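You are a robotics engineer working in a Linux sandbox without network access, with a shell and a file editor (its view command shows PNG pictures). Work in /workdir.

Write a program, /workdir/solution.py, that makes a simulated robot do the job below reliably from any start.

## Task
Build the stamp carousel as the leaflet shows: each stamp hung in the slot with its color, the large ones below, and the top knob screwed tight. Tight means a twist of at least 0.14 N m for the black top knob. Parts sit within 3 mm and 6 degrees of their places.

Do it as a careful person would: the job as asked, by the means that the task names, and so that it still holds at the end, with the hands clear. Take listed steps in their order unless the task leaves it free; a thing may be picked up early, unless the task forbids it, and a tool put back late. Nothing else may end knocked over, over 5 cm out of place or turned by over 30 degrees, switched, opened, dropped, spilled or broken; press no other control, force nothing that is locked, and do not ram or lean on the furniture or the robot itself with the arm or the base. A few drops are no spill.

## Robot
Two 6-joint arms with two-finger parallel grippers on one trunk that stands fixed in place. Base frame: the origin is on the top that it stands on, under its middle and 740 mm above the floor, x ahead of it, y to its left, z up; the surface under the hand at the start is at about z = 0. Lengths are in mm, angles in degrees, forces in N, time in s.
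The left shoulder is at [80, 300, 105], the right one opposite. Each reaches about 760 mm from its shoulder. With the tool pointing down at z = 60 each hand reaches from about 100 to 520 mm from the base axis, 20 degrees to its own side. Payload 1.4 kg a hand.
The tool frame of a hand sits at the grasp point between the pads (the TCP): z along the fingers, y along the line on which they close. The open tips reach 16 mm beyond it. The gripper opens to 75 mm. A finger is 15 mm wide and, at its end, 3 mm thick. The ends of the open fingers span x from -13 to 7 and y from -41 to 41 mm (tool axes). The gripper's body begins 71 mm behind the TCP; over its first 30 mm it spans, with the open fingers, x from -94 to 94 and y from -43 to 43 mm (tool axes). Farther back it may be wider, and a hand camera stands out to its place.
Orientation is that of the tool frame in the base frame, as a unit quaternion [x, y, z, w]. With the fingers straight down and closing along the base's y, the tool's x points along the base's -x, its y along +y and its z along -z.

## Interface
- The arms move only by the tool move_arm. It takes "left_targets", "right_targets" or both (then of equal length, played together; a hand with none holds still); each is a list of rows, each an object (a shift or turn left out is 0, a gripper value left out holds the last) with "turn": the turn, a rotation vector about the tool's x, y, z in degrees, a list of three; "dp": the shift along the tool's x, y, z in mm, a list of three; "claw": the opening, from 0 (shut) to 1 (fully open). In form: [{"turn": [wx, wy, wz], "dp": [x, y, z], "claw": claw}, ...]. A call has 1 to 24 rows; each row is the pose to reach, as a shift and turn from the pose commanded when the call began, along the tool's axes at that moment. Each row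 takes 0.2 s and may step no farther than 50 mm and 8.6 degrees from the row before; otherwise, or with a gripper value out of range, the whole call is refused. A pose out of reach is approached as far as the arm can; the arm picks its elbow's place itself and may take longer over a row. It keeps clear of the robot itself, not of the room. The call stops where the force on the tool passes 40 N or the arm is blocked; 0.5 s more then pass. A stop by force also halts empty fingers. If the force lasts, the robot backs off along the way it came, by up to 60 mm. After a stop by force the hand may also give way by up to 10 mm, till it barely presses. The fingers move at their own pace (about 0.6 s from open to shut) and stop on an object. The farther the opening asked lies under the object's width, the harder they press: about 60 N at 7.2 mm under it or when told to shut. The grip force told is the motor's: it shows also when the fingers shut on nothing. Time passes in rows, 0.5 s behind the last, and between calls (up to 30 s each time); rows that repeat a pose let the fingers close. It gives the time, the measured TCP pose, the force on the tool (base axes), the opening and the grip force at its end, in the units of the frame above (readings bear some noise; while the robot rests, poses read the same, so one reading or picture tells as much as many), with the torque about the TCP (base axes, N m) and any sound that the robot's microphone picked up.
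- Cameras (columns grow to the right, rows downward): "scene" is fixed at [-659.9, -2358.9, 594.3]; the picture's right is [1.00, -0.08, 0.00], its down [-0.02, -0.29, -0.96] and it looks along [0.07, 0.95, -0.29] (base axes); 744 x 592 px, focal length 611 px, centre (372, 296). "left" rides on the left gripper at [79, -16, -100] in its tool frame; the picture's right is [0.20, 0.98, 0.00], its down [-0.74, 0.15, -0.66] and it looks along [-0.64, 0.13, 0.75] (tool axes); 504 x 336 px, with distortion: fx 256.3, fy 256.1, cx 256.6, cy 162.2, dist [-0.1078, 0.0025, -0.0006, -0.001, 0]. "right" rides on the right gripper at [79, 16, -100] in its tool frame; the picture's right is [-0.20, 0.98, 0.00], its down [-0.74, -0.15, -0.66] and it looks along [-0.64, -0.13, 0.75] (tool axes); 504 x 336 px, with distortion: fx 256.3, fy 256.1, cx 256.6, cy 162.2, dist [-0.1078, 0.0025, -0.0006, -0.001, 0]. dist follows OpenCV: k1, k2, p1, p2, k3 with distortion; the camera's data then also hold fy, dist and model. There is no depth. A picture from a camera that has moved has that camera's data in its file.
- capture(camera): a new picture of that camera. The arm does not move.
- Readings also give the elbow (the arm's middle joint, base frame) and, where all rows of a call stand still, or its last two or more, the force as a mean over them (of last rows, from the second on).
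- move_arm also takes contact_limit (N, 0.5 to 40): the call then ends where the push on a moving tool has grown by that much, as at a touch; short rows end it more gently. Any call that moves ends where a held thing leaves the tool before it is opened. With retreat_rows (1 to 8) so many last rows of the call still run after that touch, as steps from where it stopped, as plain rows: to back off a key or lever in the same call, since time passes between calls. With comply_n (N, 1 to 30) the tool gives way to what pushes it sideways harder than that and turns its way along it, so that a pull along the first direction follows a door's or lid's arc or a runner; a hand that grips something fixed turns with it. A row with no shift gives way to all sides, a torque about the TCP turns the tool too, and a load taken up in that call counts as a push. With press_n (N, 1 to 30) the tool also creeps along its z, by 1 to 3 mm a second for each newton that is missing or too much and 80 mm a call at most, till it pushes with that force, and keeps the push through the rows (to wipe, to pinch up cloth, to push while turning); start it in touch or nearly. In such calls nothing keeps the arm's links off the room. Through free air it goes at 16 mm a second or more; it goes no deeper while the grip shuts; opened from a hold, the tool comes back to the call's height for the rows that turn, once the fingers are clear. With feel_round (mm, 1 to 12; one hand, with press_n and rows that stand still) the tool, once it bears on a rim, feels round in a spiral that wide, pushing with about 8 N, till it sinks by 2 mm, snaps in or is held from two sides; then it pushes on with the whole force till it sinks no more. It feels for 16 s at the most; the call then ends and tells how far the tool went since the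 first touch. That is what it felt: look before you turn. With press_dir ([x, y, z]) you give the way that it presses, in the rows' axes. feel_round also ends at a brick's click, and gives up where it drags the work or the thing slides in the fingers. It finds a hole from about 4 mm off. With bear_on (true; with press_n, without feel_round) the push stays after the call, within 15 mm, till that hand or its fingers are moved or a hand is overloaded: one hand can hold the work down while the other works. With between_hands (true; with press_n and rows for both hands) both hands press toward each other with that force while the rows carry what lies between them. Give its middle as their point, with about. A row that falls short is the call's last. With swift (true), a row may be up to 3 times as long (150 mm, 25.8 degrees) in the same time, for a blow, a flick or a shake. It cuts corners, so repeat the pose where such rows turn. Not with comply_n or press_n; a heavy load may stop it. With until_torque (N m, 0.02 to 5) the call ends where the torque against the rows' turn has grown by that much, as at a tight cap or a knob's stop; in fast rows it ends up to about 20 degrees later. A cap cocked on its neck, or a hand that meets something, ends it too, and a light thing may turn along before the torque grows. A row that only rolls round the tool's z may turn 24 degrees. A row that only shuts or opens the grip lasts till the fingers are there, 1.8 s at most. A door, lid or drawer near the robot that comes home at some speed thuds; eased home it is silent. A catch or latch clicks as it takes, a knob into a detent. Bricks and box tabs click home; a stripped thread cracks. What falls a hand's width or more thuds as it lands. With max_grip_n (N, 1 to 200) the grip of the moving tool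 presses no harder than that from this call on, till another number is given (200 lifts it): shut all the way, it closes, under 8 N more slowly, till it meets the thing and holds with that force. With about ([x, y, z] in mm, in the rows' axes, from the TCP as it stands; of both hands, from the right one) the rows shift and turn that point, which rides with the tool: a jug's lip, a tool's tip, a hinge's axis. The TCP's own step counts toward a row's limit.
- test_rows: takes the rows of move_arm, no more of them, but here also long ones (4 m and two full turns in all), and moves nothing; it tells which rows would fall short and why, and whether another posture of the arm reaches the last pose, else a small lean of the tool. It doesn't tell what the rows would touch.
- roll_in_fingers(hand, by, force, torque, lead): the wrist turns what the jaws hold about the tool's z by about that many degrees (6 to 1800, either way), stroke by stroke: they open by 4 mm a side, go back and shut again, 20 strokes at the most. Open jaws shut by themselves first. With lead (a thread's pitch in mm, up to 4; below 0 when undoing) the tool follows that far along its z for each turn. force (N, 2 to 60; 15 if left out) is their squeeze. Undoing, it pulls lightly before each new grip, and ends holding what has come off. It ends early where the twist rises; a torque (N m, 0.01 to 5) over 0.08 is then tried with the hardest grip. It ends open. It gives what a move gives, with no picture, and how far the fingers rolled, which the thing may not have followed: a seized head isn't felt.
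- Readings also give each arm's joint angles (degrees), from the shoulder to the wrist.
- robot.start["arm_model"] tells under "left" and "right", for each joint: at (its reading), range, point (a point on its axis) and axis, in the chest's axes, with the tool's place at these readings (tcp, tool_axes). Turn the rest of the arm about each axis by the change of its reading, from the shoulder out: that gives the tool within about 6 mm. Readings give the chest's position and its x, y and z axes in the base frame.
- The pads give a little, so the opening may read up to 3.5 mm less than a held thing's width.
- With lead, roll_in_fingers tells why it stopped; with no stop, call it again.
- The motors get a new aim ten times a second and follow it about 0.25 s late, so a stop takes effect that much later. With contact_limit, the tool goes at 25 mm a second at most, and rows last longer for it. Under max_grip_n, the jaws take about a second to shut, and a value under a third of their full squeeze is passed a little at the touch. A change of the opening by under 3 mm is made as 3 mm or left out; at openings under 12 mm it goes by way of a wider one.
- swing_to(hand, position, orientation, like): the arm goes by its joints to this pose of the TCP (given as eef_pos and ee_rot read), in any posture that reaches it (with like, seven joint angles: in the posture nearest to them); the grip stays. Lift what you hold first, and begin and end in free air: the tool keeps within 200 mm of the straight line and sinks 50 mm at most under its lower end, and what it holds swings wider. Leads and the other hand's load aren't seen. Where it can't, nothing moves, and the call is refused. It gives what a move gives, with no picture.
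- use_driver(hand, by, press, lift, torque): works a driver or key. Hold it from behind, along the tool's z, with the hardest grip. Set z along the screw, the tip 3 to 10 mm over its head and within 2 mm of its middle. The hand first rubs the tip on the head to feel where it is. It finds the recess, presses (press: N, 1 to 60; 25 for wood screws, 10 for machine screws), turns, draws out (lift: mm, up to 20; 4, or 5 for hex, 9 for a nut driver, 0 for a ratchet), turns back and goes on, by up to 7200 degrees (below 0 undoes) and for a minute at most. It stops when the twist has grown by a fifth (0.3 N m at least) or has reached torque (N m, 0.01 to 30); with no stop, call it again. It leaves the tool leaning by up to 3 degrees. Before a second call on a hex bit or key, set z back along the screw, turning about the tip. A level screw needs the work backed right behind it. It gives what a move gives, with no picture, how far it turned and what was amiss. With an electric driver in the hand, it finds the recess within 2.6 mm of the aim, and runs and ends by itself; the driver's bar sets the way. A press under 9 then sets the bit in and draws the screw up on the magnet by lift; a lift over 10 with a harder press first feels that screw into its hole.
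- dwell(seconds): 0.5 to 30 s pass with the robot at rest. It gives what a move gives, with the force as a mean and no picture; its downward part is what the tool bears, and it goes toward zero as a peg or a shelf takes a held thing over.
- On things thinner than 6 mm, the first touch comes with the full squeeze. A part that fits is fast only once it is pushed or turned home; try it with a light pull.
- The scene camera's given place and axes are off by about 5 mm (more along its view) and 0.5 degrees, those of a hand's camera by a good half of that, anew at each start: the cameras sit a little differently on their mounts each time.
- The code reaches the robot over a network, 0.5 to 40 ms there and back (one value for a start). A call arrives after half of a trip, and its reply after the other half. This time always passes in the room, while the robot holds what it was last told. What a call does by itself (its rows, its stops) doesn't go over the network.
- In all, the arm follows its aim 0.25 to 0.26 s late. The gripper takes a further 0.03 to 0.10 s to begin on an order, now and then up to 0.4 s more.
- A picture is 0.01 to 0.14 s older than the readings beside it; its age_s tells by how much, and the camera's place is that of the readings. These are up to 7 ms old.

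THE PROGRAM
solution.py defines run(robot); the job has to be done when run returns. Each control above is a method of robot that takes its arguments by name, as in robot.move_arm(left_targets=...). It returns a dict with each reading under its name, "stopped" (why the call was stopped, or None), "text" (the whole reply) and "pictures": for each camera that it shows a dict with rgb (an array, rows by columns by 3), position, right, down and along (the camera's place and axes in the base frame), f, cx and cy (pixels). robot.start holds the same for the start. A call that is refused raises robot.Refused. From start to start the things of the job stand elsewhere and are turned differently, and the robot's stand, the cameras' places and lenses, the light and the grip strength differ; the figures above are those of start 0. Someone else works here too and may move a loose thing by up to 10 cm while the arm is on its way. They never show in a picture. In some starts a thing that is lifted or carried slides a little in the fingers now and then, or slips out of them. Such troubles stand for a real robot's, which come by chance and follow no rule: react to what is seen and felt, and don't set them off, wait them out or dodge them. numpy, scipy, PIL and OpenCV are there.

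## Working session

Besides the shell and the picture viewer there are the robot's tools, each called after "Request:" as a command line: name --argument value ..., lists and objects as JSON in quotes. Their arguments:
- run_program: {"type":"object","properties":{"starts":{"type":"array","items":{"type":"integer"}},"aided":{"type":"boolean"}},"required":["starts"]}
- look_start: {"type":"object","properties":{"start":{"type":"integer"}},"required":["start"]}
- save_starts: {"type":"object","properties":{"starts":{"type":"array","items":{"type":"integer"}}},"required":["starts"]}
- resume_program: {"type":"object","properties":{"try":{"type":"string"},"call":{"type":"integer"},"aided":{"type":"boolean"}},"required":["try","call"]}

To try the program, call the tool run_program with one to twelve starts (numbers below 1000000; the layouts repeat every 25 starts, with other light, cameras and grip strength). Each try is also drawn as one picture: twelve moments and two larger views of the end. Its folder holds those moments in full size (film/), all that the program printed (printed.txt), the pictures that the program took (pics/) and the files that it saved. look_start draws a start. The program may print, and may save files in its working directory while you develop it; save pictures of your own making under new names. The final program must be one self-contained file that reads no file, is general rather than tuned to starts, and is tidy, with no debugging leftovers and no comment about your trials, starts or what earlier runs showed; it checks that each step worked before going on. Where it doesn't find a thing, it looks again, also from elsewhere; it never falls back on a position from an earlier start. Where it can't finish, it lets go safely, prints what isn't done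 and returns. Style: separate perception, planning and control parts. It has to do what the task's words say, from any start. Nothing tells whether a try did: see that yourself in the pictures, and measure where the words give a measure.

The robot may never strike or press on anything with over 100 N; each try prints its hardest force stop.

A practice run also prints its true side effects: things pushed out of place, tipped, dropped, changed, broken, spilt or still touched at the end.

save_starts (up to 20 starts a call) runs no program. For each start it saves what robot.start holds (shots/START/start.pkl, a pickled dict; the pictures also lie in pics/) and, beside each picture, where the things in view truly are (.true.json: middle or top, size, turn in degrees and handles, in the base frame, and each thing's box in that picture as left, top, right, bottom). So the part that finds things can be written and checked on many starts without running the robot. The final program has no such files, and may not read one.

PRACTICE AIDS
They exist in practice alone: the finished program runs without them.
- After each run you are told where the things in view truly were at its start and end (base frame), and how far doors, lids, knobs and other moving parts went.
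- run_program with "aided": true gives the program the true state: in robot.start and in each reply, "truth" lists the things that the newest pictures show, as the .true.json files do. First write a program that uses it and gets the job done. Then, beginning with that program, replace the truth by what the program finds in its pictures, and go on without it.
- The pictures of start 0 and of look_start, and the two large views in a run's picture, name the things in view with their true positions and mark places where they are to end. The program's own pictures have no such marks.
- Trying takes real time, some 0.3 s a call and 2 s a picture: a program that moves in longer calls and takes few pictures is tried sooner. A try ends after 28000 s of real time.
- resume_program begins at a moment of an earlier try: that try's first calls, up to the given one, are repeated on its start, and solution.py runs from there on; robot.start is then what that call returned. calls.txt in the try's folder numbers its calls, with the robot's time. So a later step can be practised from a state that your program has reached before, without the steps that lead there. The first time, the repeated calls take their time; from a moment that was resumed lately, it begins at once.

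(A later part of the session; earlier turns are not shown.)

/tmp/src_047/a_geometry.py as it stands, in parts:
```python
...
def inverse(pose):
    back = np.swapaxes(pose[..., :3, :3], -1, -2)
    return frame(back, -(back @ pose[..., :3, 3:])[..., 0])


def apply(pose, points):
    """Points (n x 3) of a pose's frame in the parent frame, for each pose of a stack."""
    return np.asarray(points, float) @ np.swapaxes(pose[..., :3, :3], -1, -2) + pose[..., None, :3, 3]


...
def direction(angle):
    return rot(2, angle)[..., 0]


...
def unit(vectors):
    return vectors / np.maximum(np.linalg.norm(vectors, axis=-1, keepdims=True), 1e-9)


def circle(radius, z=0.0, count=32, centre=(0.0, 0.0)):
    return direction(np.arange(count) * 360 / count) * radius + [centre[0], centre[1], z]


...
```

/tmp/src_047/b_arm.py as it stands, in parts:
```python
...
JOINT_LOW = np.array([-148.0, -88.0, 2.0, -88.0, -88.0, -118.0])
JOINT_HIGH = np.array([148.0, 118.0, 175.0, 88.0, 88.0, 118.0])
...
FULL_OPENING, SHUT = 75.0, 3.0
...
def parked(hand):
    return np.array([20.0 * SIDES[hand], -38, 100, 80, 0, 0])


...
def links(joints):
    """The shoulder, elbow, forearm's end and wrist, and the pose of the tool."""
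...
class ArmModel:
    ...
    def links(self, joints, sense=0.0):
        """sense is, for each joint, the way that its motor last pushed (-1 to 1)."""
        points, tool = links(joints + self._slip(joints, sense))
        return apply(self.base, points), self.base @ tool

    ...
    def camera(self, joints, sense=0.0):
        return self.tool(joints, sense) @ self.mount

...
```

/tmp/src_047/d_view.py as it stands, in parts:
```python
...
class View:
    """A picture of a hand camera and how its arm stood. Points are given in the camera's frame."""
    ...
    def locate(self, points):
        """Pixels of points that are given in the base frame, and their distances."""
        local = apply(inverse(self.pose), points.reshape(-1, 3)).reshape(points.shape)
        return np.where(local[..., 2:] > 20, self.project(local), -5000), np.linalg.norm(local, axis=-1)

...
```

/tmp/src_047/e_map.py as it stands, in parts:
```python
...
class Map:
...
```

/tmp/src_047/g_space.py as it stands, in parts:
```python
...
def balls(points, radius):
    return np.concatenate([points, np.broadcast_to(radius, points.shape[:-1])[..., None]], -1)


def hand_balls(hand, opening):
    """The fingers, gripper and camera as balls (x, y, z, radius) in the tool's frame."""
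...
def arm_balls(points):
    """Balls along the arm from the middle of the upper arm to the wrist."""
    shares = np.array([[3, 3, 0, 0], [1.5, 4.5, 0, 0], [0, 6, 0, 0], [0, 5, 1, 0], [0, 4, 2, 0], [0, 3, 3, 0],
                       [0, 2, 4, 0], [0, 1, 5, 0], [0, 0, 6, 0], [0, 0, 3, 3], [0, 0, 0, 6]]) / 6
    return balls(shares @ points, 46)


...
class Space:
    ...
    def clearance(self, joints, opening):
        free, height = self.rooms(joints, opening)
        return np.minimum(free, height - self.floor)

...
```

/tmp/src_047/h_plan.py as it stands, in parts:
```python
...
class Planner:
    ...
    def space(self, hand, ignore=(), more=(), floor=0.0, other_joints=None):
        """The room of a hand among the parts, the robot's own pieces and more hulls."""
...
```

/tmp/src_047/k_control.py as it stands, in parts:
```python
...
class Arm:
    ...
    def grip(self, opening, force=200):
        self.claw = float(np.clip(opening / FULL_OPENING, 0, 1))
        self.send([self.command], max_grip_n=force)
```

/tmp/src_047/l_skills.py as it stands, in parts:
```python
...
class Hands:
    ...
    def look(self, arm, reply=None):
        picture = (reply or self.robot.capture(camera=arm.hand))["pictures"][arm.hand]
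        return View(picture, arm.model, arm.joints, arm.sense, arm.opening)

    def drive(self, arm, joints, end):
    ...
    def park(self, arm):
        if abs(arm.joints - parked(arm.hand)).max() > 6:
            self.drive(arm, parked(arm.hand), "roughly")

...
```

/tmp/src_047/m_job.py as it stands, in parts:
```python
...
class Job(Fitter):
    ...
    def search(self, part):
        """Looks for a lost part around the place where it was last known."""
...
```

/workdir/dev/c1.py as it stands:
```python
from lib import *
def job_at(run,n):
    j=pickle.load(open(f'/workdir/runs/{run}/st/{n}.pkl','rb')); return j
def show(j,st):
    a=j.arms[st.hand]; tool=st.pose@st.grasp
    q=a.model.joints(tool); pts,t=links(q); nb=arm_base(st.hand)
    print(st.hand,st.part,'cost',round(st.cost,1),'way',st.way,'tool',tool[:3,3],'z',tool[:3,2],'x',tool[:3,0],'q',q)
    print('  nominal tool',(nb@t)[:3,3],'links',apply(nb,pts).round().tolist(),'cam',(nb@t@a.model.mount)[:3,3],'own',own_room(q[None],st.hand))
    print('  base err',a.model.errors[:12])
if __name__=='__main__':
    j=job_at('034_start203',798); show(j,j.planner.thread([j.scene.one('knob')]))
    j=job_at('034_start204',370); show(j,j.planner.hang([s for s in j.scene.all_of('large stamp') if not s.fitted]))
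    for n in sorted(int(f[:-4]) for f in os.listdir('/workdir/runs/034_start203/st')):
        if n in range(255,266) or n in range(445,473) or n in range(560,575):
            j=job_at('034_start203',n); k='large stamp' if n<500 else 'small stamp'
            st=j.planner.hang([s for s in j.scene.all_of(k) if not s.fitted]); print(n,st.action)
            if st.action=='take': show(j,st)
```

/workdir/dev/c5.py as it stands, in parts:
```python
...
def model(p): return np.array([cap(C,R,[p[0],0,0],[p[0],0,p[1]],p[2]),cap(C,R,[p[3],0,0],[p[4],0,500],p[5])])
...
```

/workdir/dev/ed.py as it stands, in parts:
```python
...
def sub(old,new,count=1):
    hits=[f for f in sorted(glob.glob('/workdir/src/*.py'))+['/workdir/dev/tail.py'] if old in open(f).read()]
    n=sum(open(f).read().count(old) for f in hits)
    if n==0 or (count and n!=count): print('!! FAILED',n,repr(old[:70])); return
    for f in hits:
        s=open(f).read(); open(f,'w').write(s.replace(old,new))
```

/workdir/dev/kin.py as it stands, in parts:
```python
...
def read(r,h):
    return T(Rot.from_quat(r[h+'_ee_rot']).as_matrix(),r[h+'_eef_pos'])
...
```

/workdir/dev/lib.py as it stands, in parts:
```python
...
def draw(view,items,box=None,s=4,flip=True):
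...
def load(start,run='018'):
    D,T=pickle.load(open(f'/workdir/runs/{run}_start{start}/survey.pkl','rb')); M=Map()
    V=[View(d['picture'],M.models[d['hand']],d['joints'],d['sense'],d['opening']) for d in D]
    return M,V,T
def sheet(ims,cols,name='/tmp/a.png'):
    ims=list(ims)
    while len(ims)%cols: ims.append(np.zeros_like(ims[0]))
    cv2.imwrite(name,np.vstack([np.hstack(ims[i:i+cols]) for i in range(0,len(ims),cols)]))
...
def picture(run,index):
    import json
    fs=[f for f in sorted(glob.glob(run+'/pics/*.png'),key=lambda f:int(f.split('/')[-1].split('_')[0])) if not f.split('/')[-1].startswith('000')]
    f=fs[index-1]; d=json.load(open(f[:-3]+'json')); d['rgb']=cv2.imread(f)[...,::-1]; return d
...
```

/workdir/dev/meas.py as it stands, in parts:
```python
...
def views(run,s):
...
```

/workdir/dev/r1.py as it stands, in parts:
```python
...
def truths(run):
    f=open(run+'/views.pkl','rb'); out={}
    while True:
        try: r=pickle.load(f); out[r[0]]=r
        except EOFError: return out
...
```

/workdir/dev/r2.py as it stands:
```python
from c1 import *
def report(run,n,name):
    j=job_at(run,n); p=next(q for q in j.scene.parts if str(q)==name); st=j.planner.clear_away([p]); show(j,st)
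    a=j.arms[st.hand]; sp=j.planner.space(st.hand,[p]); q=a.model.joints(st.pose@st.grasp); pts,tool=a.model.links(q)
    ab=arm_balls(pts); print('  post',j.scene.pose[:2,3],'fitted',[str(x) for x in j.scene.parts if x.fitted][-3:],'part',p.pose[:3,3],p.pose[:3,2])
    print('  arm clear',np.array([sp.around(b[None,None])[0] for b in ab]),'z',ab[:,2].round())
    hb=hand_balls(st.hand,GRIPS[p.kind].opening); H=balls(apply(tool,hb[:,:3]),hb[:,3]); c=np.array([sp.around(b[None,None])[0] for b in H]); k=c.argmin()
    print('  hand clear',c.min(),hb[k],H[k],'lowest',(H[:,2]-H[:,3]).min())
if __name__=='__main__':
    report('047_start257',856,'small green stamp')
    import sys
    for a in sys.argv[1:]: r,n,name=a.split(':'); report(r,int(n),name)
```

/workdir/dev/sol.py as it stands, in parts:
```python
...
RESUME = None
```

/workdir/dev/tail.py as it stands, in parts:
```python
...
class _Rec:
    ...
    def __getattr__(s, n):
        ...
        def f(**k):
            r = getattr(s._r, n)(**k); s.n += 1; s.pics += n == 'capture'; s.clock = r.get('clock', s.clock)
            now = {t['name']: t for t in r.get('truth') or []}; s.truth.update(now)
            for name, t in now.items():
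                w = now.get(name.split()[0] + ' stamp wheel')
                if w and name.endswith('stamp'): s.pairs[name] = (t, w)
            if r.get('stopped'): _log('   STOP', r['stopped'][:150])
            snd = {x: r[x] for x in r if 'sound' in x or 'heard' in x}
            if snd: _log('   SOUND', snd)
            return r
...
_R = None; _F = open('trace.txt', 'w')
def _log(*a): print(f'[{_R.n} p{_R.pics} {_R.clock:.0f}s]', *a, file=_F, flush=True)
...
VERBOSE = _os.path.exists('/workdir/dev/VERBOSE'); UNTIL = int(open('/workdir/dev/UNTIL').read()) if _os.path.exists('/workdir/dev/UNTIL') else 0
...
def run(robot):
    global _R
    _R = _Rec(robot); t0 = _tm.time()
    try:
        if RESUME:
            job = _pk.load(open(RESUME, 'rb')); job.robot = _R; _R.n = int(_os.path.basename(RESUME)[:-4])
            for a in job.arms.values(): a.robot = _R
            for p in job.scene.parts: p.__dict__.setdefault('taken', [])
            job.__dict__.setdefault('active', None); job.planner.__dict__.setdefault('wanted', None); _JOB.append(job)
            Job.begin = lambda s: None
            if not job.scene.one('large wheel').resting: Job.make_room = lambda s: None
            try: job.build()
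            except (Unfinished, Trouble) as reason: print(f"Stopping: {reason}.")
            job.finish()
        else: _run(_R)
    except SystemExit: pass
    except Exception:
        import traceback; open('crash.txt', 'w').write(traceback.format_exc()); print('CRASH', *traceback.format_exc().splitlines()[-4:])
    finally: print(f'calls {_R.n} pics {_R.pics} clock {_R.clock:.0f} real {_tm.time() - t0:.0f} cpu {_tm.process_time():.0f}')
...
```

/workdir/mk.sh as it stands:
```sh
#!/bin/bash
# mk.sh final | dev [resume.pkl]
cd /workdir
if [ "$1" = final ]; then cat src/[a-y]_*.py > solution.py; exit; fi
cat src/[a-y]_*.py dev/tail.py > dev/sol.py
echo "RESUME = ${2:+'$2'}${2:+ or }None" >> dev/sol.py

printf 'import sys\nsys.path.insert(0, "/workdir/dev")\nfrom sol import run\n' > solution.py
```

```bash
cd /workdir/dev && python3 r2.py "047_start259:416:large teal stamp" "047_start251:592:short sleeve"; sed -n '420,424p' ../runs/047_start259/calls.txt | cut -c1-260; ls ../runs/047_start259/film
```

```text
left small green stamp cost 14.2 way 0 tool [118.55 383.64  19.82] z [-0.25  0.06 -0.97] x [-0.94  0.22  0.26] q [ 23.92 -15.63 146.41  59.87  -7.56  33.95]
  nominal tool [127.35 380.45  19.82] links [[78.0, 308.0, 105.0], [13.0, 279.0, 359.0], [219.0, 370.0, 245.0], [206.0, 365.0, 172.0]] cam [ 72.14 373.7  140.97] own [6.79]
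  base err [ 0.19  0.39 -5.53 -0.01 -1.1  -0.   -0.21  0.44 -0.66  2.19 -1.87  1.9 ]
  post [322.99 444.33] fitted ['small orange stamp', 'large green stamp', 'short sleeve'] part [159.32 374.09   8.26] [-0.97  0.23  0.03]
  arm clear [30.   30.   30.   30.   30.   30.   30.   30.   30.   30.   29.84] z [227. 290. 353. 335. 316. 297. 279. 260. 241. 205. 169.]
  hand clear 4.983748078346252 [  6.02 -20.78  14.5    1.48] [104.46 365.58   7.37   1.48] lowest 3.560660418445601
left large teal stamp cost 12.4 way 0 tool [201.22 216.1   22.38] z [ 0.26  0.04 -0.97] x [-0.95 -0.16 -0.26] q [-29.04 -23.09 144.91  47.52  -7.4  -36.71]
  nominal tool [203.24 215.12  25.  ] links [[77.0, 290.0, 105.0], [-13.0, 341.0, 348.0], [197.0, 224.0, 270.0], [209.0, 217.0, 197.0]] cam [105.35 187.48 108.7 ] own [27.94]
  base err [-5.19  0.57 -3.39 -0.04 -1.04 -0.   -0.5   0.57 -0.16 -0.86 -1.59 -1.73]
  post [330.94 141.29] fitted ['foot', 'long sleeve', 'large green stamp'] part [254.01 225.19  10.15] [-0.99 -0.17  0.03]
  arm clear [30. 30. 30. 30. 30. 30. 30. 30. 30. 30. 30.] z [223. 284. 344. 331. 318. 306. 293. 280. 267. 231. 194.]
  hand clear 4.874839782714844 [-83. -24. -73.  12.] [265.68 202.85 114.37  12.  ] lowest 5.3354328187030395
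left short sleeve cost 9.9 way 0 tool [513.15 146.7   19.05] z [ 0.07 -0.61 -0.79] x [ 0.09 -0.78  0.62] q [ -1.55  44.13  82.49  48.72  38.71 -98.05]
  nominal tool [512.81 149.7   21.08] links [[80.0, 299.0, 105.0], [264.0, 294.0, 295.0], [496.0, 288.0, 197.0], [502.0, 288.0, 123.0]] cam [531.92 152.14 148.45] own [131.92]
  base err [-3.94 -0.19 -1.46  0.04 -1.28 -0.   -0.63  0.62 -0.19 -2.11 -0.9  -3.  ]
  post [335.36 137.62] fitted ['large blue stamp', 'large red stamp', 'large purple stamp'] part [517.1  112.36  11.  ] [-0.11  0.99  0.  ]
  arm clear [30. 30. 30. 30. 30. 30. 30. 30. 30. 30. 30.] z [199. 247. 294. 278. 262. 245. 229. 213. 196. 160. 123.]
  hand clear 3.7099602979251003 [-83. -40. -73.  12.] [540.24 260.9   25.45  12.  ] lowest 4.290612232257218
420 928.9 s capture
421 929.1 s test_rows
422 933.2 s move_arm
423 935.5 s move_arm
424 937.9 s move_arm
00_0s.png
01_54s.png
02_99s.png
03_161s.png
04_267s.png
05_415s.png
06_576s.png
07_797s.png
08_982s.png
09_1218s.png
10_1424s.png
11_1611s.png
```

```bash
cd /workdir && python3 - <<'E'
p='/workdir/dev/tail.py'
s=open(p).read()
s=s.replace("""        if RESUME:
            job = _pk.load(open(RESUME, 'rb')); job.robot = _R; _R.n = int(_os.path.basename(RESUME)[:-4])
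""","""        if RESUME:
            global UNTIL
            path = next(p for p in RESUME.split(',') if p.split('/')[0].split('_')[1] == _os.getcwd().split('_')[-1]).replace('/', '/st/')
            job = _pk.load(open(f'/workdir/runs/{path}.pkl', 'rb')); job.robot = _R; _R.n = int(_os.path.basename(path))
            if UNTIL: UNTIL += _R.n
""")
s=s.replace("            if r.get('stopped'): _log","            if VERBOSE and n == 'move_arm': _log('       reply', {x: r[x] for x in r if x.endswith('force') and x.split('_')[0] + '_targets' in k or ' ' in x and 'joint' not in x and 'chest' not in x})\n            if r.get('stopped'): _log")
open(p,'w').write(s)
E
touch dev/VERBOSE; echo 5 > dev/UNTIL; ./mk.sh dev 047_start259/416,047_start251/592,047_start257/856; tail -1 dev/sol.py
```

```text
RESUME = '047_start259/416,047_start251/592,047_start257/856' or None
```

Request:
resume_program --try "047_start259" --call 416 --aided true

```text
start 259: the program ran to its end; ended at 937 s after 8 calls; force stops 0; side effects: none; picture: runs/049_start259/film.png
truly, at the start (base frame, mm): long wooden sleeve middle [463.0, 63.0, 33.0], turned -177.0 degrees; large stamp wheel middle [411.0, 439.0, 15.0], turned -10.0 degrees; large red stamp middle [449.0, 238.0, 32.0], turned 23.0 degrees; large blue stamp middle [203.0, 539.0, 32.0], turned 123.0 degrees; large yellow stamp middle [248.0, -16.0, 32.0], turned -12.0 degrees; large purple stamp middle [79.0, 426.0, 32.0], turned -159.0 degrees; large green stamp middle [180.0, 175.0, 32.0], turned 136.0 degrees; large pink stamp middle [140.0, 378.0, 32.0], turned 160.0 degrees; large teal stamp middle [310.0, 275.0, 32.0], turned 110.0 degrees; large orange stamp middle [174.0, 270.0, 32.0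], turned 80.0 degrees; short wooden sleeve middle [378.0, 50.0, 23.0], turned 96.0 degrees; small stamp wheel middle [429.0, -57.0, 15.0], turned 89.0 degrees; small black stamp middle [371.0, -194.0, 29.0], turned 82.0 degrees; small orange stamp middle [205.0, -220.0, 29.0], turned 44.0 degrees; small green stamp middle [52.0, -83.0, 29.0], turned 123.0 degrees; small red stamp middle [183.0, -84.0, 29.0], turned 157.0 degrees
truly, at the end (base frame, mm): long wooden sleeve middle [335.0, 140.0, 51.0], turned -152.0 degrees; large stamp wheel middle [335.0, 140.0, 98.0], turned -55.0 degrees; large red stamp middle [520.0, 238.0, 19.0], turned -166.0 degrees; large blue stamp middle [203.0, 539.0, 32.0], turned 123.0 degrees; large yellow stamp middle [248.0, -16.0, 32.0], turned -12.0 degrees; large purple stamp middle [79.0, 426.0, 32.0], turned -159.0 degrees; large green stamp middle [295.0, 198.0, 75.0], turned -145.0 degrees; large pink stamp middle [140.0, 378.0, 32.0], turned 160.0 degrees; large teal stamp middle [227.0, 219.0, 11.0], turned 100.0 degrees; large orange stamp middle [174.0, 270.0, 32.0], turned 80.0 degrees; short wooden sleeve middle [440.0, 60.0, 10.0], turned -126.0 degrees; small stamp wheel middle [384.0, 655.0, 15.0], turned 180.0 degrees; small black stamp middle [371.0, -194.0, 29.0], turned 82.0 degrees; small orange stamp middle [205.0, -220.0, 29.0], turned 44.0 degrees; small green stamp middle [52.0, -83.0, 29.0], turned 123.0 degrees; small blue stamp middle [274.0, -143.0, 29.0], turned -118.0 degrees
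Trying again: the fingers did not get round the large teal stamp.
calls 424 pics 1 clock 937 real 11 cpu 4
```

Request:
resume_program --try "047_start251" --call 592 --aided true

```text
start 251: the program ran to its end; ended at 1222 s after 9 calls; force stops 0; side effects: none; picture: runs/050_start251/film.png
truly, at the start (base frame, mm): long wooden sleeve middle [399.0, 21.0, 33.0], turned 35.0 degrees; large stamp wheel middle [395.0, 345.0, 15.0], turned -85.0 degrees; large blue stamp middle [361.0, 571.0, 32.0], turned -74.0 degrees; large yellow stamp middle [280.0, -64.0, 32.0], turned 68.0 degrees; large purple stamp middle [234.0, 300.0, 32.0], turned -46.0 degrees; large pink stamp middle [375.0, 504.0, 32.0], turned 77.0 degrees; large teal stamp middle [216.0, -74.0, 32.0], turned 139.0 degrees; large orange stamp middle [131.0, 175.0, 32.0], turned -74.0 degrees; short wooden sleeve middle [491.0, 216.0, 23.0], turned 70.0 degrees; small stamp wheel middle [402.0, -100.0, 15.0], turned -17.0 degrees; small black stamp middle [68.0, 127.0, 29.0], turned -157.0 degrees; small orange stamp middle [106.0, -112.0, 29.0], turned -84.0 degrees; small green stamp middle [241.0, 98.0, 29.0], turned 117.0 degrees; small red stamp middle [244.0, -3.0, 29.0], turned -15.0 degrees; small blue stamp middle [288.0, 36.0, 29.0], turned -68.0 degrees; small yellow stamp middle [473.0, 34.0, 29.0], turned 111.0 degrees
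truly, at the end (base frame, mm): large stamp wheel middle [336.0, 140.0, 98.0], turned -48.0 degrees; large red stamp middle [382.0, 88.0, 75.0], turned 42.0 degrees; large blue stamp middle [406.0, 136.0, 75.0], turned 87.0 degrees; large yellow stamp middle [386.0, 187.0, 75.0], turned 132.0 degrees; large purple stamp middle [339.0, 209.0, 75.0], turned 178.0 degrees; large green stamp middle [289.0, 191.0, 75.0], turned -136.0 degrees; large pink stamp middle [267.0, 142.0, 75.0], turned -92.0 degrees; large teal stamp middle [284.0, 93.0, 75.0], turned -46.0 degrees; large orange stamp middle [332.0, 70.0, 75.0], turned -3.0 degrees; short wooden sleeve middle [514.0, 139.0, 10.0], turned 9.0 degrees; small stamp wheel middle [385.0, -16.0, 15.0], turned -15.0 degrees; small black stamp middle [68.0, 127.0, 29.0], turned -157.0 degrees; small orange stamp middle [106.0, -112.0, 29.0], turned -84.0 degrees; small green stamp middle [280.0, 188.0, 12.0], turned 155.0 degrees; small red stamp middle [244.0, -3.0, 29.0], turned -15.0 degrees; small blue stamp middle [455.0, 553.0, 29.0], turned 10.0 degrees
Trying again: the fingers did not get round the short sleeve.
calls 601 pics 1 clock 1222 real 10 cpu 2
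```

Request:
resume_program --try "047_start257" --call 856 --aided true

```text
start 257: the program ran to its end; ended at 1652 s after 11 calls; force stops 0; side effects: none; picture: runs/051_start257/film.png
truly, at the start (base frame, mm): long wooden sleeve middle [513.0, 421.0, 33.0], turned 117.0 degrees; large stamp wheel middle [407.0, 865.0, 15.0], turned 88.0 degrees; large red stamp middle [365.0, 667.0, 32.0], turned -15.0 degrees; large blue stamp middle [156.0, 401.0, 32.0], turned 75.0 degrees; large yellow stamp middle [218.0, 611.0, 32.0], turned -89.0 degrees; large purple stamp middle [67.0, 616.0, 32.0], turned 124.0 degrees; large green stamp middle [72.0, 744.0, 32.0], turned -13.0 degrees; large pink stamp middle [285.0, 593.0, 32.0], turned -148.0 degrees; large teal stamp middle [365.0, 540.0, 32.0], turned -120.0 degrees; large orange stamp middle [215.0, 475.0, 32.0], turned 100.0 degrees; short wooden sleeve middle [431.0, 680.0, 23.0], turned -49.0 degrees; small stamp wheel middle [328.0, 275.0, 15.0], turned -89.0 degrees; small orange stamp middle [359.0, 140.0, 29.0], turned -162.0 degrees; small green stamp middle [190.0, 319.0, 29.0], turned -11.0 degrees; small red stamp middle [510.0, 377.0, 29.0], turned 81.0 degrees; small blue stamp middle [111.0, 558.0, 29.0], turned 86.0 degrees
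truly, at the end (base frame, mm): long wooden sleeve middle [335.0, 440.0, 51.0], turned 80.0 degrees; large stamp wheel middle [335.0, 440.0, 98.0], turned 162.0 degrees; large red stamp middle [268.0, 463.0, 75.0], turned -108.0 degrees; large yellow stamp middle [313.0, 374.0, 75.0], turned -18.0 degrees; large purple stamp middle [366.0, 378.0, 75.0], turned 26.0 degrees; large green stamp middle [401.0, 420.0, 75.0], turned 70.0 degrees; large pink stamp middle [397.0, 471.0, 75.0], turned 119.0 degrees; large teal stamp middle [285.0, 511.0, 11.0], turned -39.0 degrees; large orange stamp middle [303.0, 502.0, 75.0], turned -153.0 degrees; short wooden sleeve middle [335.0, 441.0, 136.0], turned -32.0 degrees; small stamp wheel middle [336.0, 441.0, 173.0], turned 110.0 degrees; small black stamp middle [318.0, 489.0, 153.0], turned -159.0 degrees; small orange stamp middle [285.0, 449.0, 153.0], turned -98.0 degrees; small green stamp middle [142.0, 379.0, 9.0], turned 77.0 degrees; small red stamp middle [352.0, 393.0, 153.0], turned 20.0 degrees; small blue stamp middle [386.0, 432.0, 153.0], turned 82.0 degrees
Trying again: no hand can do the next step.
Trying again: the fingers did not get round the small green stamp.
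calls 867 pics 1 clock 1652 real 14 cpu 5
```

```bash
cd /workdir && for r in 049_start259 050_start251 051_start257; do echo $r; grep -v "^$" runs/$r/trace.txt | tail -9 | cut -c1-250; done
```

```text
049_start259
[419 p0 928s]      slide rest miss [0.2 0.5 0.4] part None strain [-0.   0.2 -0.   0.   0.1 -0.3]
[420 p1 928s]   seen sup 0.67 n 143 x1 [ 0.3  2.5 -1.3  0.  -0.4  0. ] label 36.6
[422 p1 932s]        reply {'left_wrist_force': [-1.5, 1.4, 5.2], 'left_finger_force': 0.0}
[422 p1 932s]      slide rest miss [-1.7  1.1  4.7] part None strain [ 0.1  0.8  0.7 -1.7  0.1 -0.1]
[423 p1 935s]        reply {'left_wrist_force': [-3.4, 1.7, 4.6], 'left_finger_force': 0.0}
[423 p1 935s]      slide rest miss [-1.7  1.   4.7] part None strain [-0.   0.9  0.7 -1.7  0.  -0.1]
[424 p1 937s]        reply {'left_wrist_force': [-0.6, -0.5, -3.8], 'left_finger_force': 0.1}
[424 p1 937s]      slide roughly miss [ 2.5 -0.3  0.8] part None strain [ 0.4 -0.9 -0.9  1.4  0.3  0.8]
[424 p1 937s]   TROUBLE the fingers did not get round the large teal stamp
050_start251
[596 p0 1213s]      slide rest miss [ 0.3 -0.4 -1.3] part None strain [ 0.  -0.1 -0.1  0.2 -0.1  0.2]
[597 p1 1213s]   seen sup 0.88 n 82 x1 [ 0.3 -0.8 -0.4 -1.5  0.   0. ] label 0.0
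[599 p1 1217s]        reply {'left_wrist_force': [-2.6, 0.2, 2.8], 'left_finger_force': 0.1}
[599 p1 1217s]      slide rest miss [-1.9  1.8  8. ] part None strain [-0.3  0.5  0.2 -1.2  0.1 -0.1]
[600 p1 1220s]        reply {'left_wrist_force': [-2.2, 0.3, 1.5], 'left_finger_force': 0.2}
[600 p1 1220s]      slide rest miss [-2.   1.2  7.5] part None strain [-0.2  0.5  0.3 -1.2  0.  -0. ]
[601 p1 1222s]        reply {'left_wrist_force': [-0.7, -0.7, -3.5], 'left_finger_force': 0.1}
[601 p1 1222s]      slide roughly miss [ 0.4 -0.1  0.6] part None strain [-0.7 -1.  -0.9  1.1  0.6 -0.1]
[601 p1 1222s]   TROUBLE the fingers did not get round the short sleeve
051_start257
[862 p0 1642s]      slide rest miss [0.4 0.3 0.1] part None strain [-0.  -0.1  0.1  0.  -0.1 -0.4]
[863 p1 1642s]   seen sup 0.69 n 111 x1 [ 0.9 -0.1  0.5  0.  -1.1  0. ] label 13.4
[865 p1 1647s]        reply {'left_wrist_force': [-6.3, -7.0, 11.0], 'left_finger_force': 0.1, 'the left forearm leant on something, up to 36 N': '', 'hardest press of base, trunk or arm so far': '36 N'}
[865 p1 1647s]      slide rest miss [15.7  4.8 16. ] part None strain [ 2.2  5.6  2.9 -1.6  0.   0.1]
[866 p1 1649s]        reply {'left_wrist_force': [-7.5, -7.3, 9.8], 'left_finger_force': 0.1, 'the left forearm leant on something, up to 29 N': '', 'hardest press of base, trunk or arm so far': '36 N'}
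[866 p1 1649s]      slide rest miss [18.   5.6 14. ] part None strain [ 2.3  5.6  2.6 -0.6  0.   0. ]
[867 p1 1652s]        reply {'left_wrist_force': [0.6, -1.7, -3.2], 'left_finger_force': 0.0, 'the left forearm leant on something, up to 23 N': '', 'hardest press of base, trunk or arm so far': '36 N'}
[867 p1 1652s]      slide roughly miss [1.4 0.9 1.2] part None strain [ 0.8 -0.6 -0.7  1.1  0.6 -0.7]
[867 p1 1652s]   TROUBLE the fingers did not get round the small green stamp
```

```bash
cd /workdir/dev && cat > r3.py <<'E'
from c1 import *
import json
# pictures in which one hand's camera sees the other arm's wrist well
best=[]
for run in sorted(glob.glob('/workdir/runs/046*'))+sorted(glob.glob('/workdir/runs/047*')):
    f=open(run+'/views.pkl','rb'); M=Map()
    while True:
        try: i,hand,joints,sense,opening,T=pickle.load(f)
        except EOFError: break
        if i<14: continue
        other='left' if hand=='right' else 'right'
        pts,tool=M.models[other].links(parked(other)); cam=M.models[hand].camera(joints,sense)
        loc=apply(inverse(cam),pts[2:]); 
        if (loc[:,2]>50).all() and (abs(loc[:,0]/loc[:,2])<.8).all() and (loc[:,1]/loc[:,2]>-.5).all() and (loc[:,1]/loc[:,2]<.3).all():
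            side=abs(unit(cam[:3,3]-pts[3])@direction(90+parked(other)[0]))
            best.append((np.linalg.norm(loc[1])/side,run,i,hand,joints,sense,opening))
best.sort(key=lambda b:b[0]); print(len(best),[round(b[0]) for b in best[:6]])
ims=[]
for b in best[:2]:
    _,run,i,hand,joints,sense,opening=b; n=max(int(f[:-4]) for f in os.listdir(run+'/st')); M=job_at(os.path.basename(run),n).scene.map
    v=View(picture(run,i),M.models[hand],joints,sense,opening); other='left' if hand=='right' else 'right'
    pts,tool=M.models[other].links(parked(other)); im=draw(v,[],None,2,False)
    for p in np.vstack([arm_balls(pts)[-5:]]):
        px,d=v.locate(p[None,:3]); cv2.circle(im,tuple((px[0]*2).astype(int)),int(2*256*46/apply(inverse(v.pose),p[None,:3])[0,2]),(0,255,255),1)
    ims.append(im)
if ims: sheet(ims,1)
E
python3 r3.py
```

```text
6 [695, 695, 695, 696, 696, 696]
```

```bash
cd /workdir && rm dev/VERBOSE dev/UNTIL && cat > dev/EXP <<'E'
def _build(s):
    L, R = s.arms['left'], s.arms['right']; rng = np.random.default_rng(0); out = []
    for ql in ([-50, -10, 90, 70, 0, 0], [-50, -10, 90, 70, 40, 60]):
        ql = np.array(ql, float); s.drive(L, ql, 'rest')
        pts, tool = L.model.links(L.joints); target = pts[3]
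        q = rng.uniform(JOINT_LOW + 5, JOINT_HIGH - 5, (60000, 6)); cams = R.model.camera(q)
        loc = apply(inverse(cams), target[None])[:, 0]; d = np.linalg.norm(loc, axis=1)
        ok = (loc[:, 2] > 0) & (abs(loc[:, 0] / loc[:, 2]) < .45) & (abs(loc[:, 1] / loc[:, 2] + .28) < .15) & (d > 260) & (d < 420)
        q, cams = q[ok], cams[ok]
        sp = s.planner.space('right', floor=64, other_joints=L.joints); ok = sp.clearance(q, SHUT) > 25; q, cams = q[ok], cams[ok]
        rays = unit(cams[:, :3, 3] - target); R.grip(SHUT)
        for want in (direction(-140), direction(-60)):
            for k in np.argsort(-rays @ want)[:5]:
                try: s.drive(R, q[k], 'rest')
                except Trouble as t: continue
                v = s.look(R); out.append((v.index, R.joints, R.sense, L.joints, L.sense, rays[k] @ want)); break
        s.park(R)
    _pk.dump(out, open('wrist.pkl', 'wb')); raise SystemExit
Job.build = _build
E
./mk.sh dev 047_start259/416
```

```text
(no output)
```

Request:
resume_program --try "047_start259" --call 416

```text
start 259: the program ran to its end; ended at 980 s after 23 calls; force stops 0; side effects: none; picture: runs/052_start259/film.png
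truly, at the start (base frame, mm): long wooden sleeve middle [463.0, 63.0, 33.0], turned -177.0 degrees; large stamp wheel middle [411.0, 439.0, 15.0], turned -10.0 degrees; large red stamp middle [449.0, 238.0, 32.0], turned 23.0 degrees; large blue stamp middle [203.0, 539.0, 32.0], turned 123.0 degrees; large yellow stamp middle [248.0, -16.0, 32.0], turned -12.0 degrees; large purple stamp middle [79.0, 426.0, 32.0], turned -159.0 degrees; large green stamp middle [180.0, 175.0, 32.0], turned 136.0 degrees; large pink stamp middle [140.0, 378.0, 32.0], turned 160.0 degrees; large teal stamp middle [310.0, 275.0, 32.0], turned 110.0 degrees; large orange stamp middle [174.0, 270.0, 32.0], turned 80.0 degrees; short wooden sleeve middle [378.0, 50.0, 23.0], turned 96.0 degrees; small stamp wheel middle [429.0, -57.0, 15.0], turned 89.0 degrees; small black stamp middle [371.0, -194.0, 29.0], turned 82.0 degrees; small orange stamp middle [205.0, -220.0, 29.0], turned 44.0 degrees; small green stamp middle [52.0, -83.0, 29.0], turned 123.0 degrees; small red stamp middle [183.0, -84.0, 29.0], turned 157.0 degrees
truly, at the end (base frame, mm): long wooden sleeve middle [334.0, 140.0, 51.0], turned -152.0 degrees; large stamp wheel middle [335.0, 140.0, 98.0], turned -55.0 degrees; large red stamp middle [520.0, 238.0, 19.0], turned -166.0 degrees; large yellow stamp middle [248.0, -16.0, 32.0], turned -12.0 degrees; large purple stamp middle [79.0, 426.0, 32.0], turned -159.0 degrees; large green stamp middle [295.0, 197.0, 75.0], turned -145.0 degrees; large pink stamp middle [140.0, 378.0, 32.0], turned 160.0 degrees; large teal stamp middle [227.0, 219.0, 11.0], turned 100.0 degrees; large orange stamp middle [174.0, 270.0, 32.0], turned 80.0 degrees; short wooden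 sleeve middle [440.0, 60.0, 10.0], turned -126.0 degrees; small stamp wheel middle [384.0, 655.0, 15.0], turned 180.0 degrees; small black stamp middle [371.0, -194.0, 29.0], turned 82.0 degrees; small orange stamp middle [205.0, -220.0, 29.0], turned 44.0 degrees; small green stamp middle [52.0, -83.0, 29.0], turned 123.0 degrees; small red stamp middle [183.0, -84.0, 29.0], turned 157.0 degrees; small blue stamp middle [274.0, -143.0, 29.0], turned -118.0 degrees
calls 439 pics 4 clock 980 real 17 cpu 1
```

```bash
cd /workdir/dev && cat > r3.py <<'E'
from c1 import *
run=sorted(glob.glob('/workdir/runs/*_start259'))[-1]; M=job_at('047_start259',416).scene.map; ims=[]
for i,qr,sr,ql,sl,al in pickle.load(open(run+'/wrist.pkl','rb')):
    v=View(picture(run,i),M.models['right'],qr,sr,3); pts,tool=M.models['left'].links(ql,sl)
    px,d=v.locate(pts[3:]); w=260; s=2.4; o=px[0]-w/2
    im=draw(v,[],(*o,w,w),s,False); o=o.astype(int); hb=hand_balls('left',50); hb=hb[hb[:,3]>11.9]
    for p,col in [(p,(0,255,255)) for p in arm_balls(pts)[-4:]]+[(p,(255,255,0)) for p in balls(apply(tool,hb[:,:3]),hb[:,3]) if p[3]>13]:
        px,d=v.locate(p[None,:3]); cv2.circle(im,tuple(((px[0]-o)*s).astype(int)),int(s*256*p[3]/apply(inverse(v.pose),p[None,:3])[0,2]),col,1)
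    for p in pts[2:]: cv2.circle(im,tuple(((v.locate(p[None])[0][0]-o)*s).astype(int)),3,(0,0,255),-1)
    print(i,al,d); ims.append(im)
sheet(ims,2)
E
python3 r3.py
```

```text
1 0.9980716544418641 [377.83]
2 0.9977545117046879 [377.96]
3 0.999492160654202 [405.91]
4 0.9936582590150289 [348.07]
```

View /tmp/a.png

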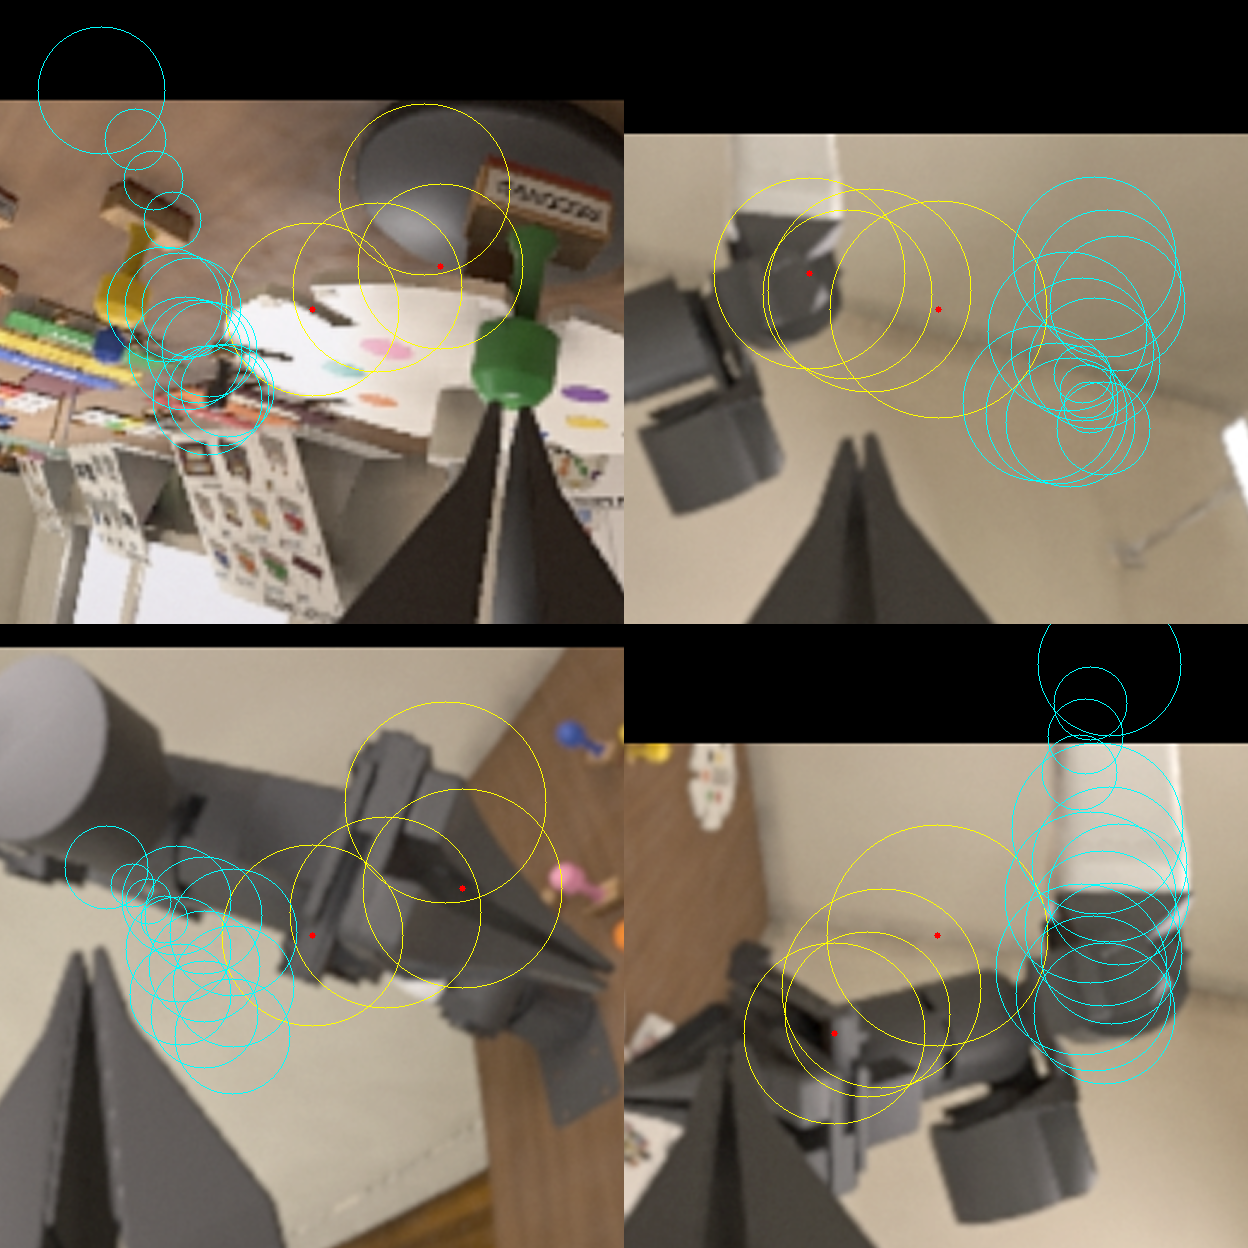

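```bash
cd /workdir/dev && ls ../runs/052_start259/pics | grep png | tail -8; sed -i 's/picture(run,i),/picture(run,i-4),/' r3.py && python3 r3.py
```

```text
470_left.png
476_right.png
479_right.png
488_right.png
492_right.png
1 0.9980716544418641 [377.83]
2 0.9977545117046879 [377.96]
3 0.999492160654202 [405.91]
4 0.9936582590150289 [348.07]
```

View /tmp/a.png

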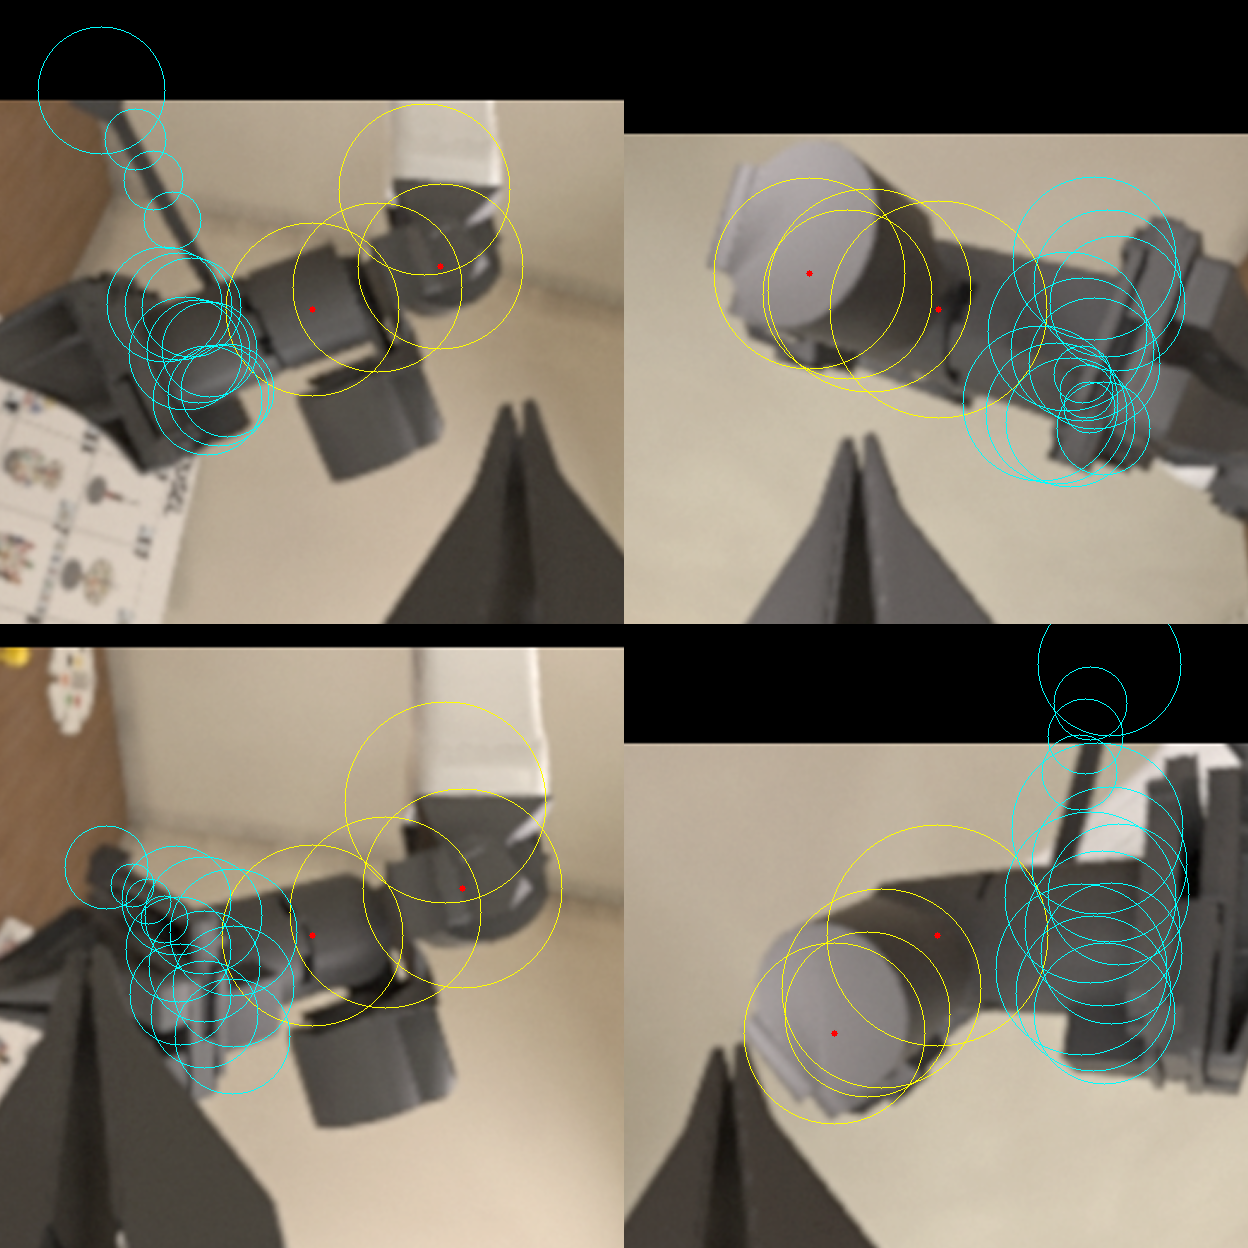

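```bash
cd /workdir/dev && rm EXP && cat > r4.py <<'E'
from r1 import *
def path(run,name,p0,p1):
    R=truths('/workdir/runs/'+run); L=open(f'/workdir/runs/{run}/trace.txt').read(); last=None; out=[]
    for i in range(p0,min(p1,max(R))+1):
        t=R[i][5].get(name); m=re.search(rf' p{i} (\d+)s',L)
        if t and t['centre']!=last: out.append(f"p{i}@{m and m.group(1)} {[int(c) for c in t['centre']]}/{t.get('tilt')}/{t['yaw']:.0f}"); last=t['centre']
    print(run,name,*out)
path('047_start252','short wooden sleeve',173,215)
path('047_start255','short wooden sleeve',152,175)
path('047_start260','short wooden sleeve',80,230)
path('047_start259','short wooden sleeve',41,230)
path('047_start256','black top knob',231,300)
path('047_start251','black top knob',193,300)
E
python3 r4.py; grep -A14 "DROP short" ../runs/047_start255/trace.txt | cut -c1-150 | tail -10; grep "short sleeve" ../runs/047_start260/trace.txt | tail -4| cut -c1-150
```

```text
047_start252 short wooden sleeve p173@1328 [306, -420, 99]/0/93 p174@1336 [368, -442, 14]/84/85 p176@1351 [368, -442, 88]/83/86 p177@1359 [295, -367, 10]/90/112
047_start255 short wooden sleeve p152@1234 [238, -110, 99]/0/-113 p153@1244 [250, -81, 10]/90/169 p161@1321 [244, -79, 10]/90/154
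047_start260 short wooden sleeve p80@654 [466, 178, 90]/0/-73 p81@667 [486, 254, 10]/90/-58
047_start259 short wooden sleeve p41@287 [380, 53, 101]/1/97 p42@302 [440, 60, 10]/90/-126
047_start256 black top knob
047_start251 black top knob p218@None [80, 31, 15]/180/-20
[608 p153 1244s]   refind short sleeve (np.float64(130.0), 0.66) False [0. 0.] 0 label 0.0 lean 0 90
[608 p153 1244s]   close look [ 235.7 -104.5   20. ]
[613 p154 1252s]   refind short sleeve (np.float64(130.0), 0.66) True [ 5.2 45.4] -101 label 0.0 lean 90 90
[613 p154 1252s] TAKE right small orange stamp cost 4.5 tilt 33 way 0 ang 0.0 [ 258.6 -167.1    0. ]
[617 p155 1262s]   seen sup 0.80 n 160 x10 [1.2 1.6 0.5 0.  0.  1. ] label 12.6
[620 p155 1268s]   width 17.5
[622 p156 1269s]   held True sup 0.81 n 150 x1 [-0.4 -0.2  0.8  1.6  1.1 -2.5] label 18.2 yawerr -1 lean 1/1
[622 p156 1269s] TABLE right small orange stamp cost 4.5 tilt 35 way 0 ang 0.0 [200.  160.2   0. ]
[625 p157 1277s]   held True sup 0.86 n 150 x1 [-0.1  0.8  0.8 -1.  -0.3  0.8] label 24.0 yawerr -0 lean 1/2
[628 p157 1281s]   release at [-121.1  173.6    2.2]
[581 p143 1185s] round 28 ['left', 'right'] [('large wheel', array([332.9, 130.9])), ('small wheel', array([391.1, -65.6])), ('foot', array([332.8, 13
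[727 p186 1548s] round 28 ['left', 'right'] [('large wheel', array([332.4, 130.6])), ('small wheel', array([391.2, -65.6])), ('foot', array([332.8, 13
[727 p186 1548s] SEARCH short sleeve
[730 p187 1577s]   refind short sleeve (np.float64(130.0), 0.66) True [-40.1  64.1] -31 label 0.0 lean 90 90
```

```bash
cd /workdir/dev && awk '/DROP large teal/{f=1} f&&/SLOT left large teal/{g=1} f{print} g&&/hung/{exit}' ../runs/047_start256/trace.txt | cut -c1-175 | grep -v "width\|release\|close look"; grep VERD ../runs/047_start260/printed.txt | cut -c1-400;  grep -n "yawerr -\?1[0-9][0-9]" ../runs/04[1-7]*/trace.txt | cut -d: -f1 | uniq -c
```

```text
[484 p117 952s] DROP large teal stamp
[485 p117 953s]   TROUBLE dropped
[485 p117 953s] SEARCH large teal stamp
[488 p118 957s]   refind large teal stamp (np.float64(130.0), 0.66) True [-20.4  16.8] -1 label 0.2 lean 88 89
[488 p118 957s] TAKE left large teal stamp cost 10.9 tilt 89 way 0 ang 0.0 [144.7 432.4  10.1]
[493 p119 973s]   seen sup 0.82 n 144 x1 [-4.  -0.5 -0.   0.   0.3  0. ] label 0.1
[498 p120 981s]   held True sup 0.73 n 178 x15 [  0.8   0.8   1.2  -0.9  -1.2 179.4] label 0.1 yawerr 180 lean 89/88
[498 p120 981s] TABLE left large teal stamp cost 10.6 tilt 89 way 0 ang 0.0 [322.7 314.3  10.1]
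[501 p121 998s]   held True sup 0.64 n 174 x15 [ 0.2  0.1  0.1  0.1 -0.4  0.1] label 1.6 yawerr 180 lean 89/88
[507 p122 1007s]   seen sup 0.84 n 148 x1 [-0.6  0.2 -0.3  0.   0.5 -0. ] label 3.0
[508 p122 1008s] TAKE left large teal stamp cost 5.8 tilt 58 way 0 ang 0.0 [322.7 314.7  10.1]
[512 p123 1014s]   seen sup 0.67 n 146 x1 [-0.2 -0.2  0.8 -0.   0.4 -0. ] label 8.4
[517 p124 1022s]   held True sup 0.67 n 183 x15 [-0.4 -1.4  0.3  1.6  1.1  2.1] label 13.1 yawerr 178 lean 87/89
[517 p124 1022s] TABLE left large teal stamp cost 4.9 tilt 57 way 0 ang 0.0 [305.  512.9   0. ]
[520 p125 1033s]   held True sup 0.75 n 201 x15 [-0.  -0.4  0.1 -0.7 -0.6 -3.4] label 6.8 yawerr 178 lean 1/3
[526 p126 1042s]   seen sup 0.91 n 178 x10 [-0.4  0.8  0.1  0.   0.   0.7] label 6.8
[527 p126 1044s] TAKE left large teal stamp cost 0.3 tilt 25 way 0 ang 0.0 [307.1 514.    0. ]
[531 p127 1052s]   seen sup 0.89 n 180 x10 [-0.5  1.6  0.4  0.   0.   1.6] label 6.8
[536 p128 1059s]   held True sup 0.93 n 176 x1 [ 0.3 -0.2  0.2 -0.1 -0.8 -1. ] label 6.8 yawerr 178 lean 1/0
[536 p128 1059s] SLOT left large teal stamp cost 0.1 tilt 26 way 0 ang 0.0 
[540 p129 1068s]   held True sup 0.88 n 175 x1 [0.6 0.3 0.6 0.4 0.4 0.4] label 6.8 yawerr 178 lean 1/1
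[540 p129 1068s]   wheel True sup 0.92 n 134 x1 [-0.4 -1.  82.8] yaw -117.5 lean 0.3
[540 p129 1068s]   slot [  0.9 -38.1  10.3   0.4   0.3   0.6]
[542 p130 1072s]   held True sup 0.62 n 56 x1 [-0.4 -0.3 -0.2 -0.3  0.2 -0. ] label 6.8 yawerr 179 lean 0/0
[542 p130 1072s]   wheel True sup 0.85 n 150 x1 [ 0.  -0.8 82.8] yaw -118.3 lean 0.2
[542 p130 1072s]   slot [ 0.   0.7  3.2 -0.1  0.1  0.8]
[545 p130 1076s]   side look left tilt 42 aside 9
[548 p131 1081s]   wheel True sup 0.99 n 103 x1 [ 0.5  0.2 82.6] yaw -118.8 lean 0.1
[548 p131 1081s]   hung True sup 0.67 n 211 x10 [-0.2  0.5  0.3  0.3  0.3  0.5] TRUE yaw 0 out -0.6
VERDICT !short wooden sleeve [ 151.   114.  -125.5] !small stamp wheel [  63. -195. -158.] ?brass collar ?black top knob !small black stamp 147/207.5/bl1 2/1.1/re0 0/-0.4/bl1 1/-0.1/pu3 !small yellow stamp 139/199.3/ye1 !large yellow stamp -180/-0.2/ye2 !small red stamp 127/220.9/re0 !large teal stamp -169/34.3/te2 0/-1.0/pi5 1/-1.1/gr4 !large orange stamp -102/373.6/or4 !small green stamp -165/15
      2 ../runs/041_start212/trace.txt
      3 ../runs/041_start215/trace.txt
      4 ../runs/042_start220/trace.txt
      2 ../runs/042_start223/trace.txt
      1 ../runs/046_start228/trace.txt
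      4 ../runs/047_start250/trace.txt
      1 ../runs/047_start251/trace.txt
      9 ../runs/047_start256/trace.txt
      2 ../runs/047_start257/trace.txt
      5 ../runs/047_start260/trace.txt
```

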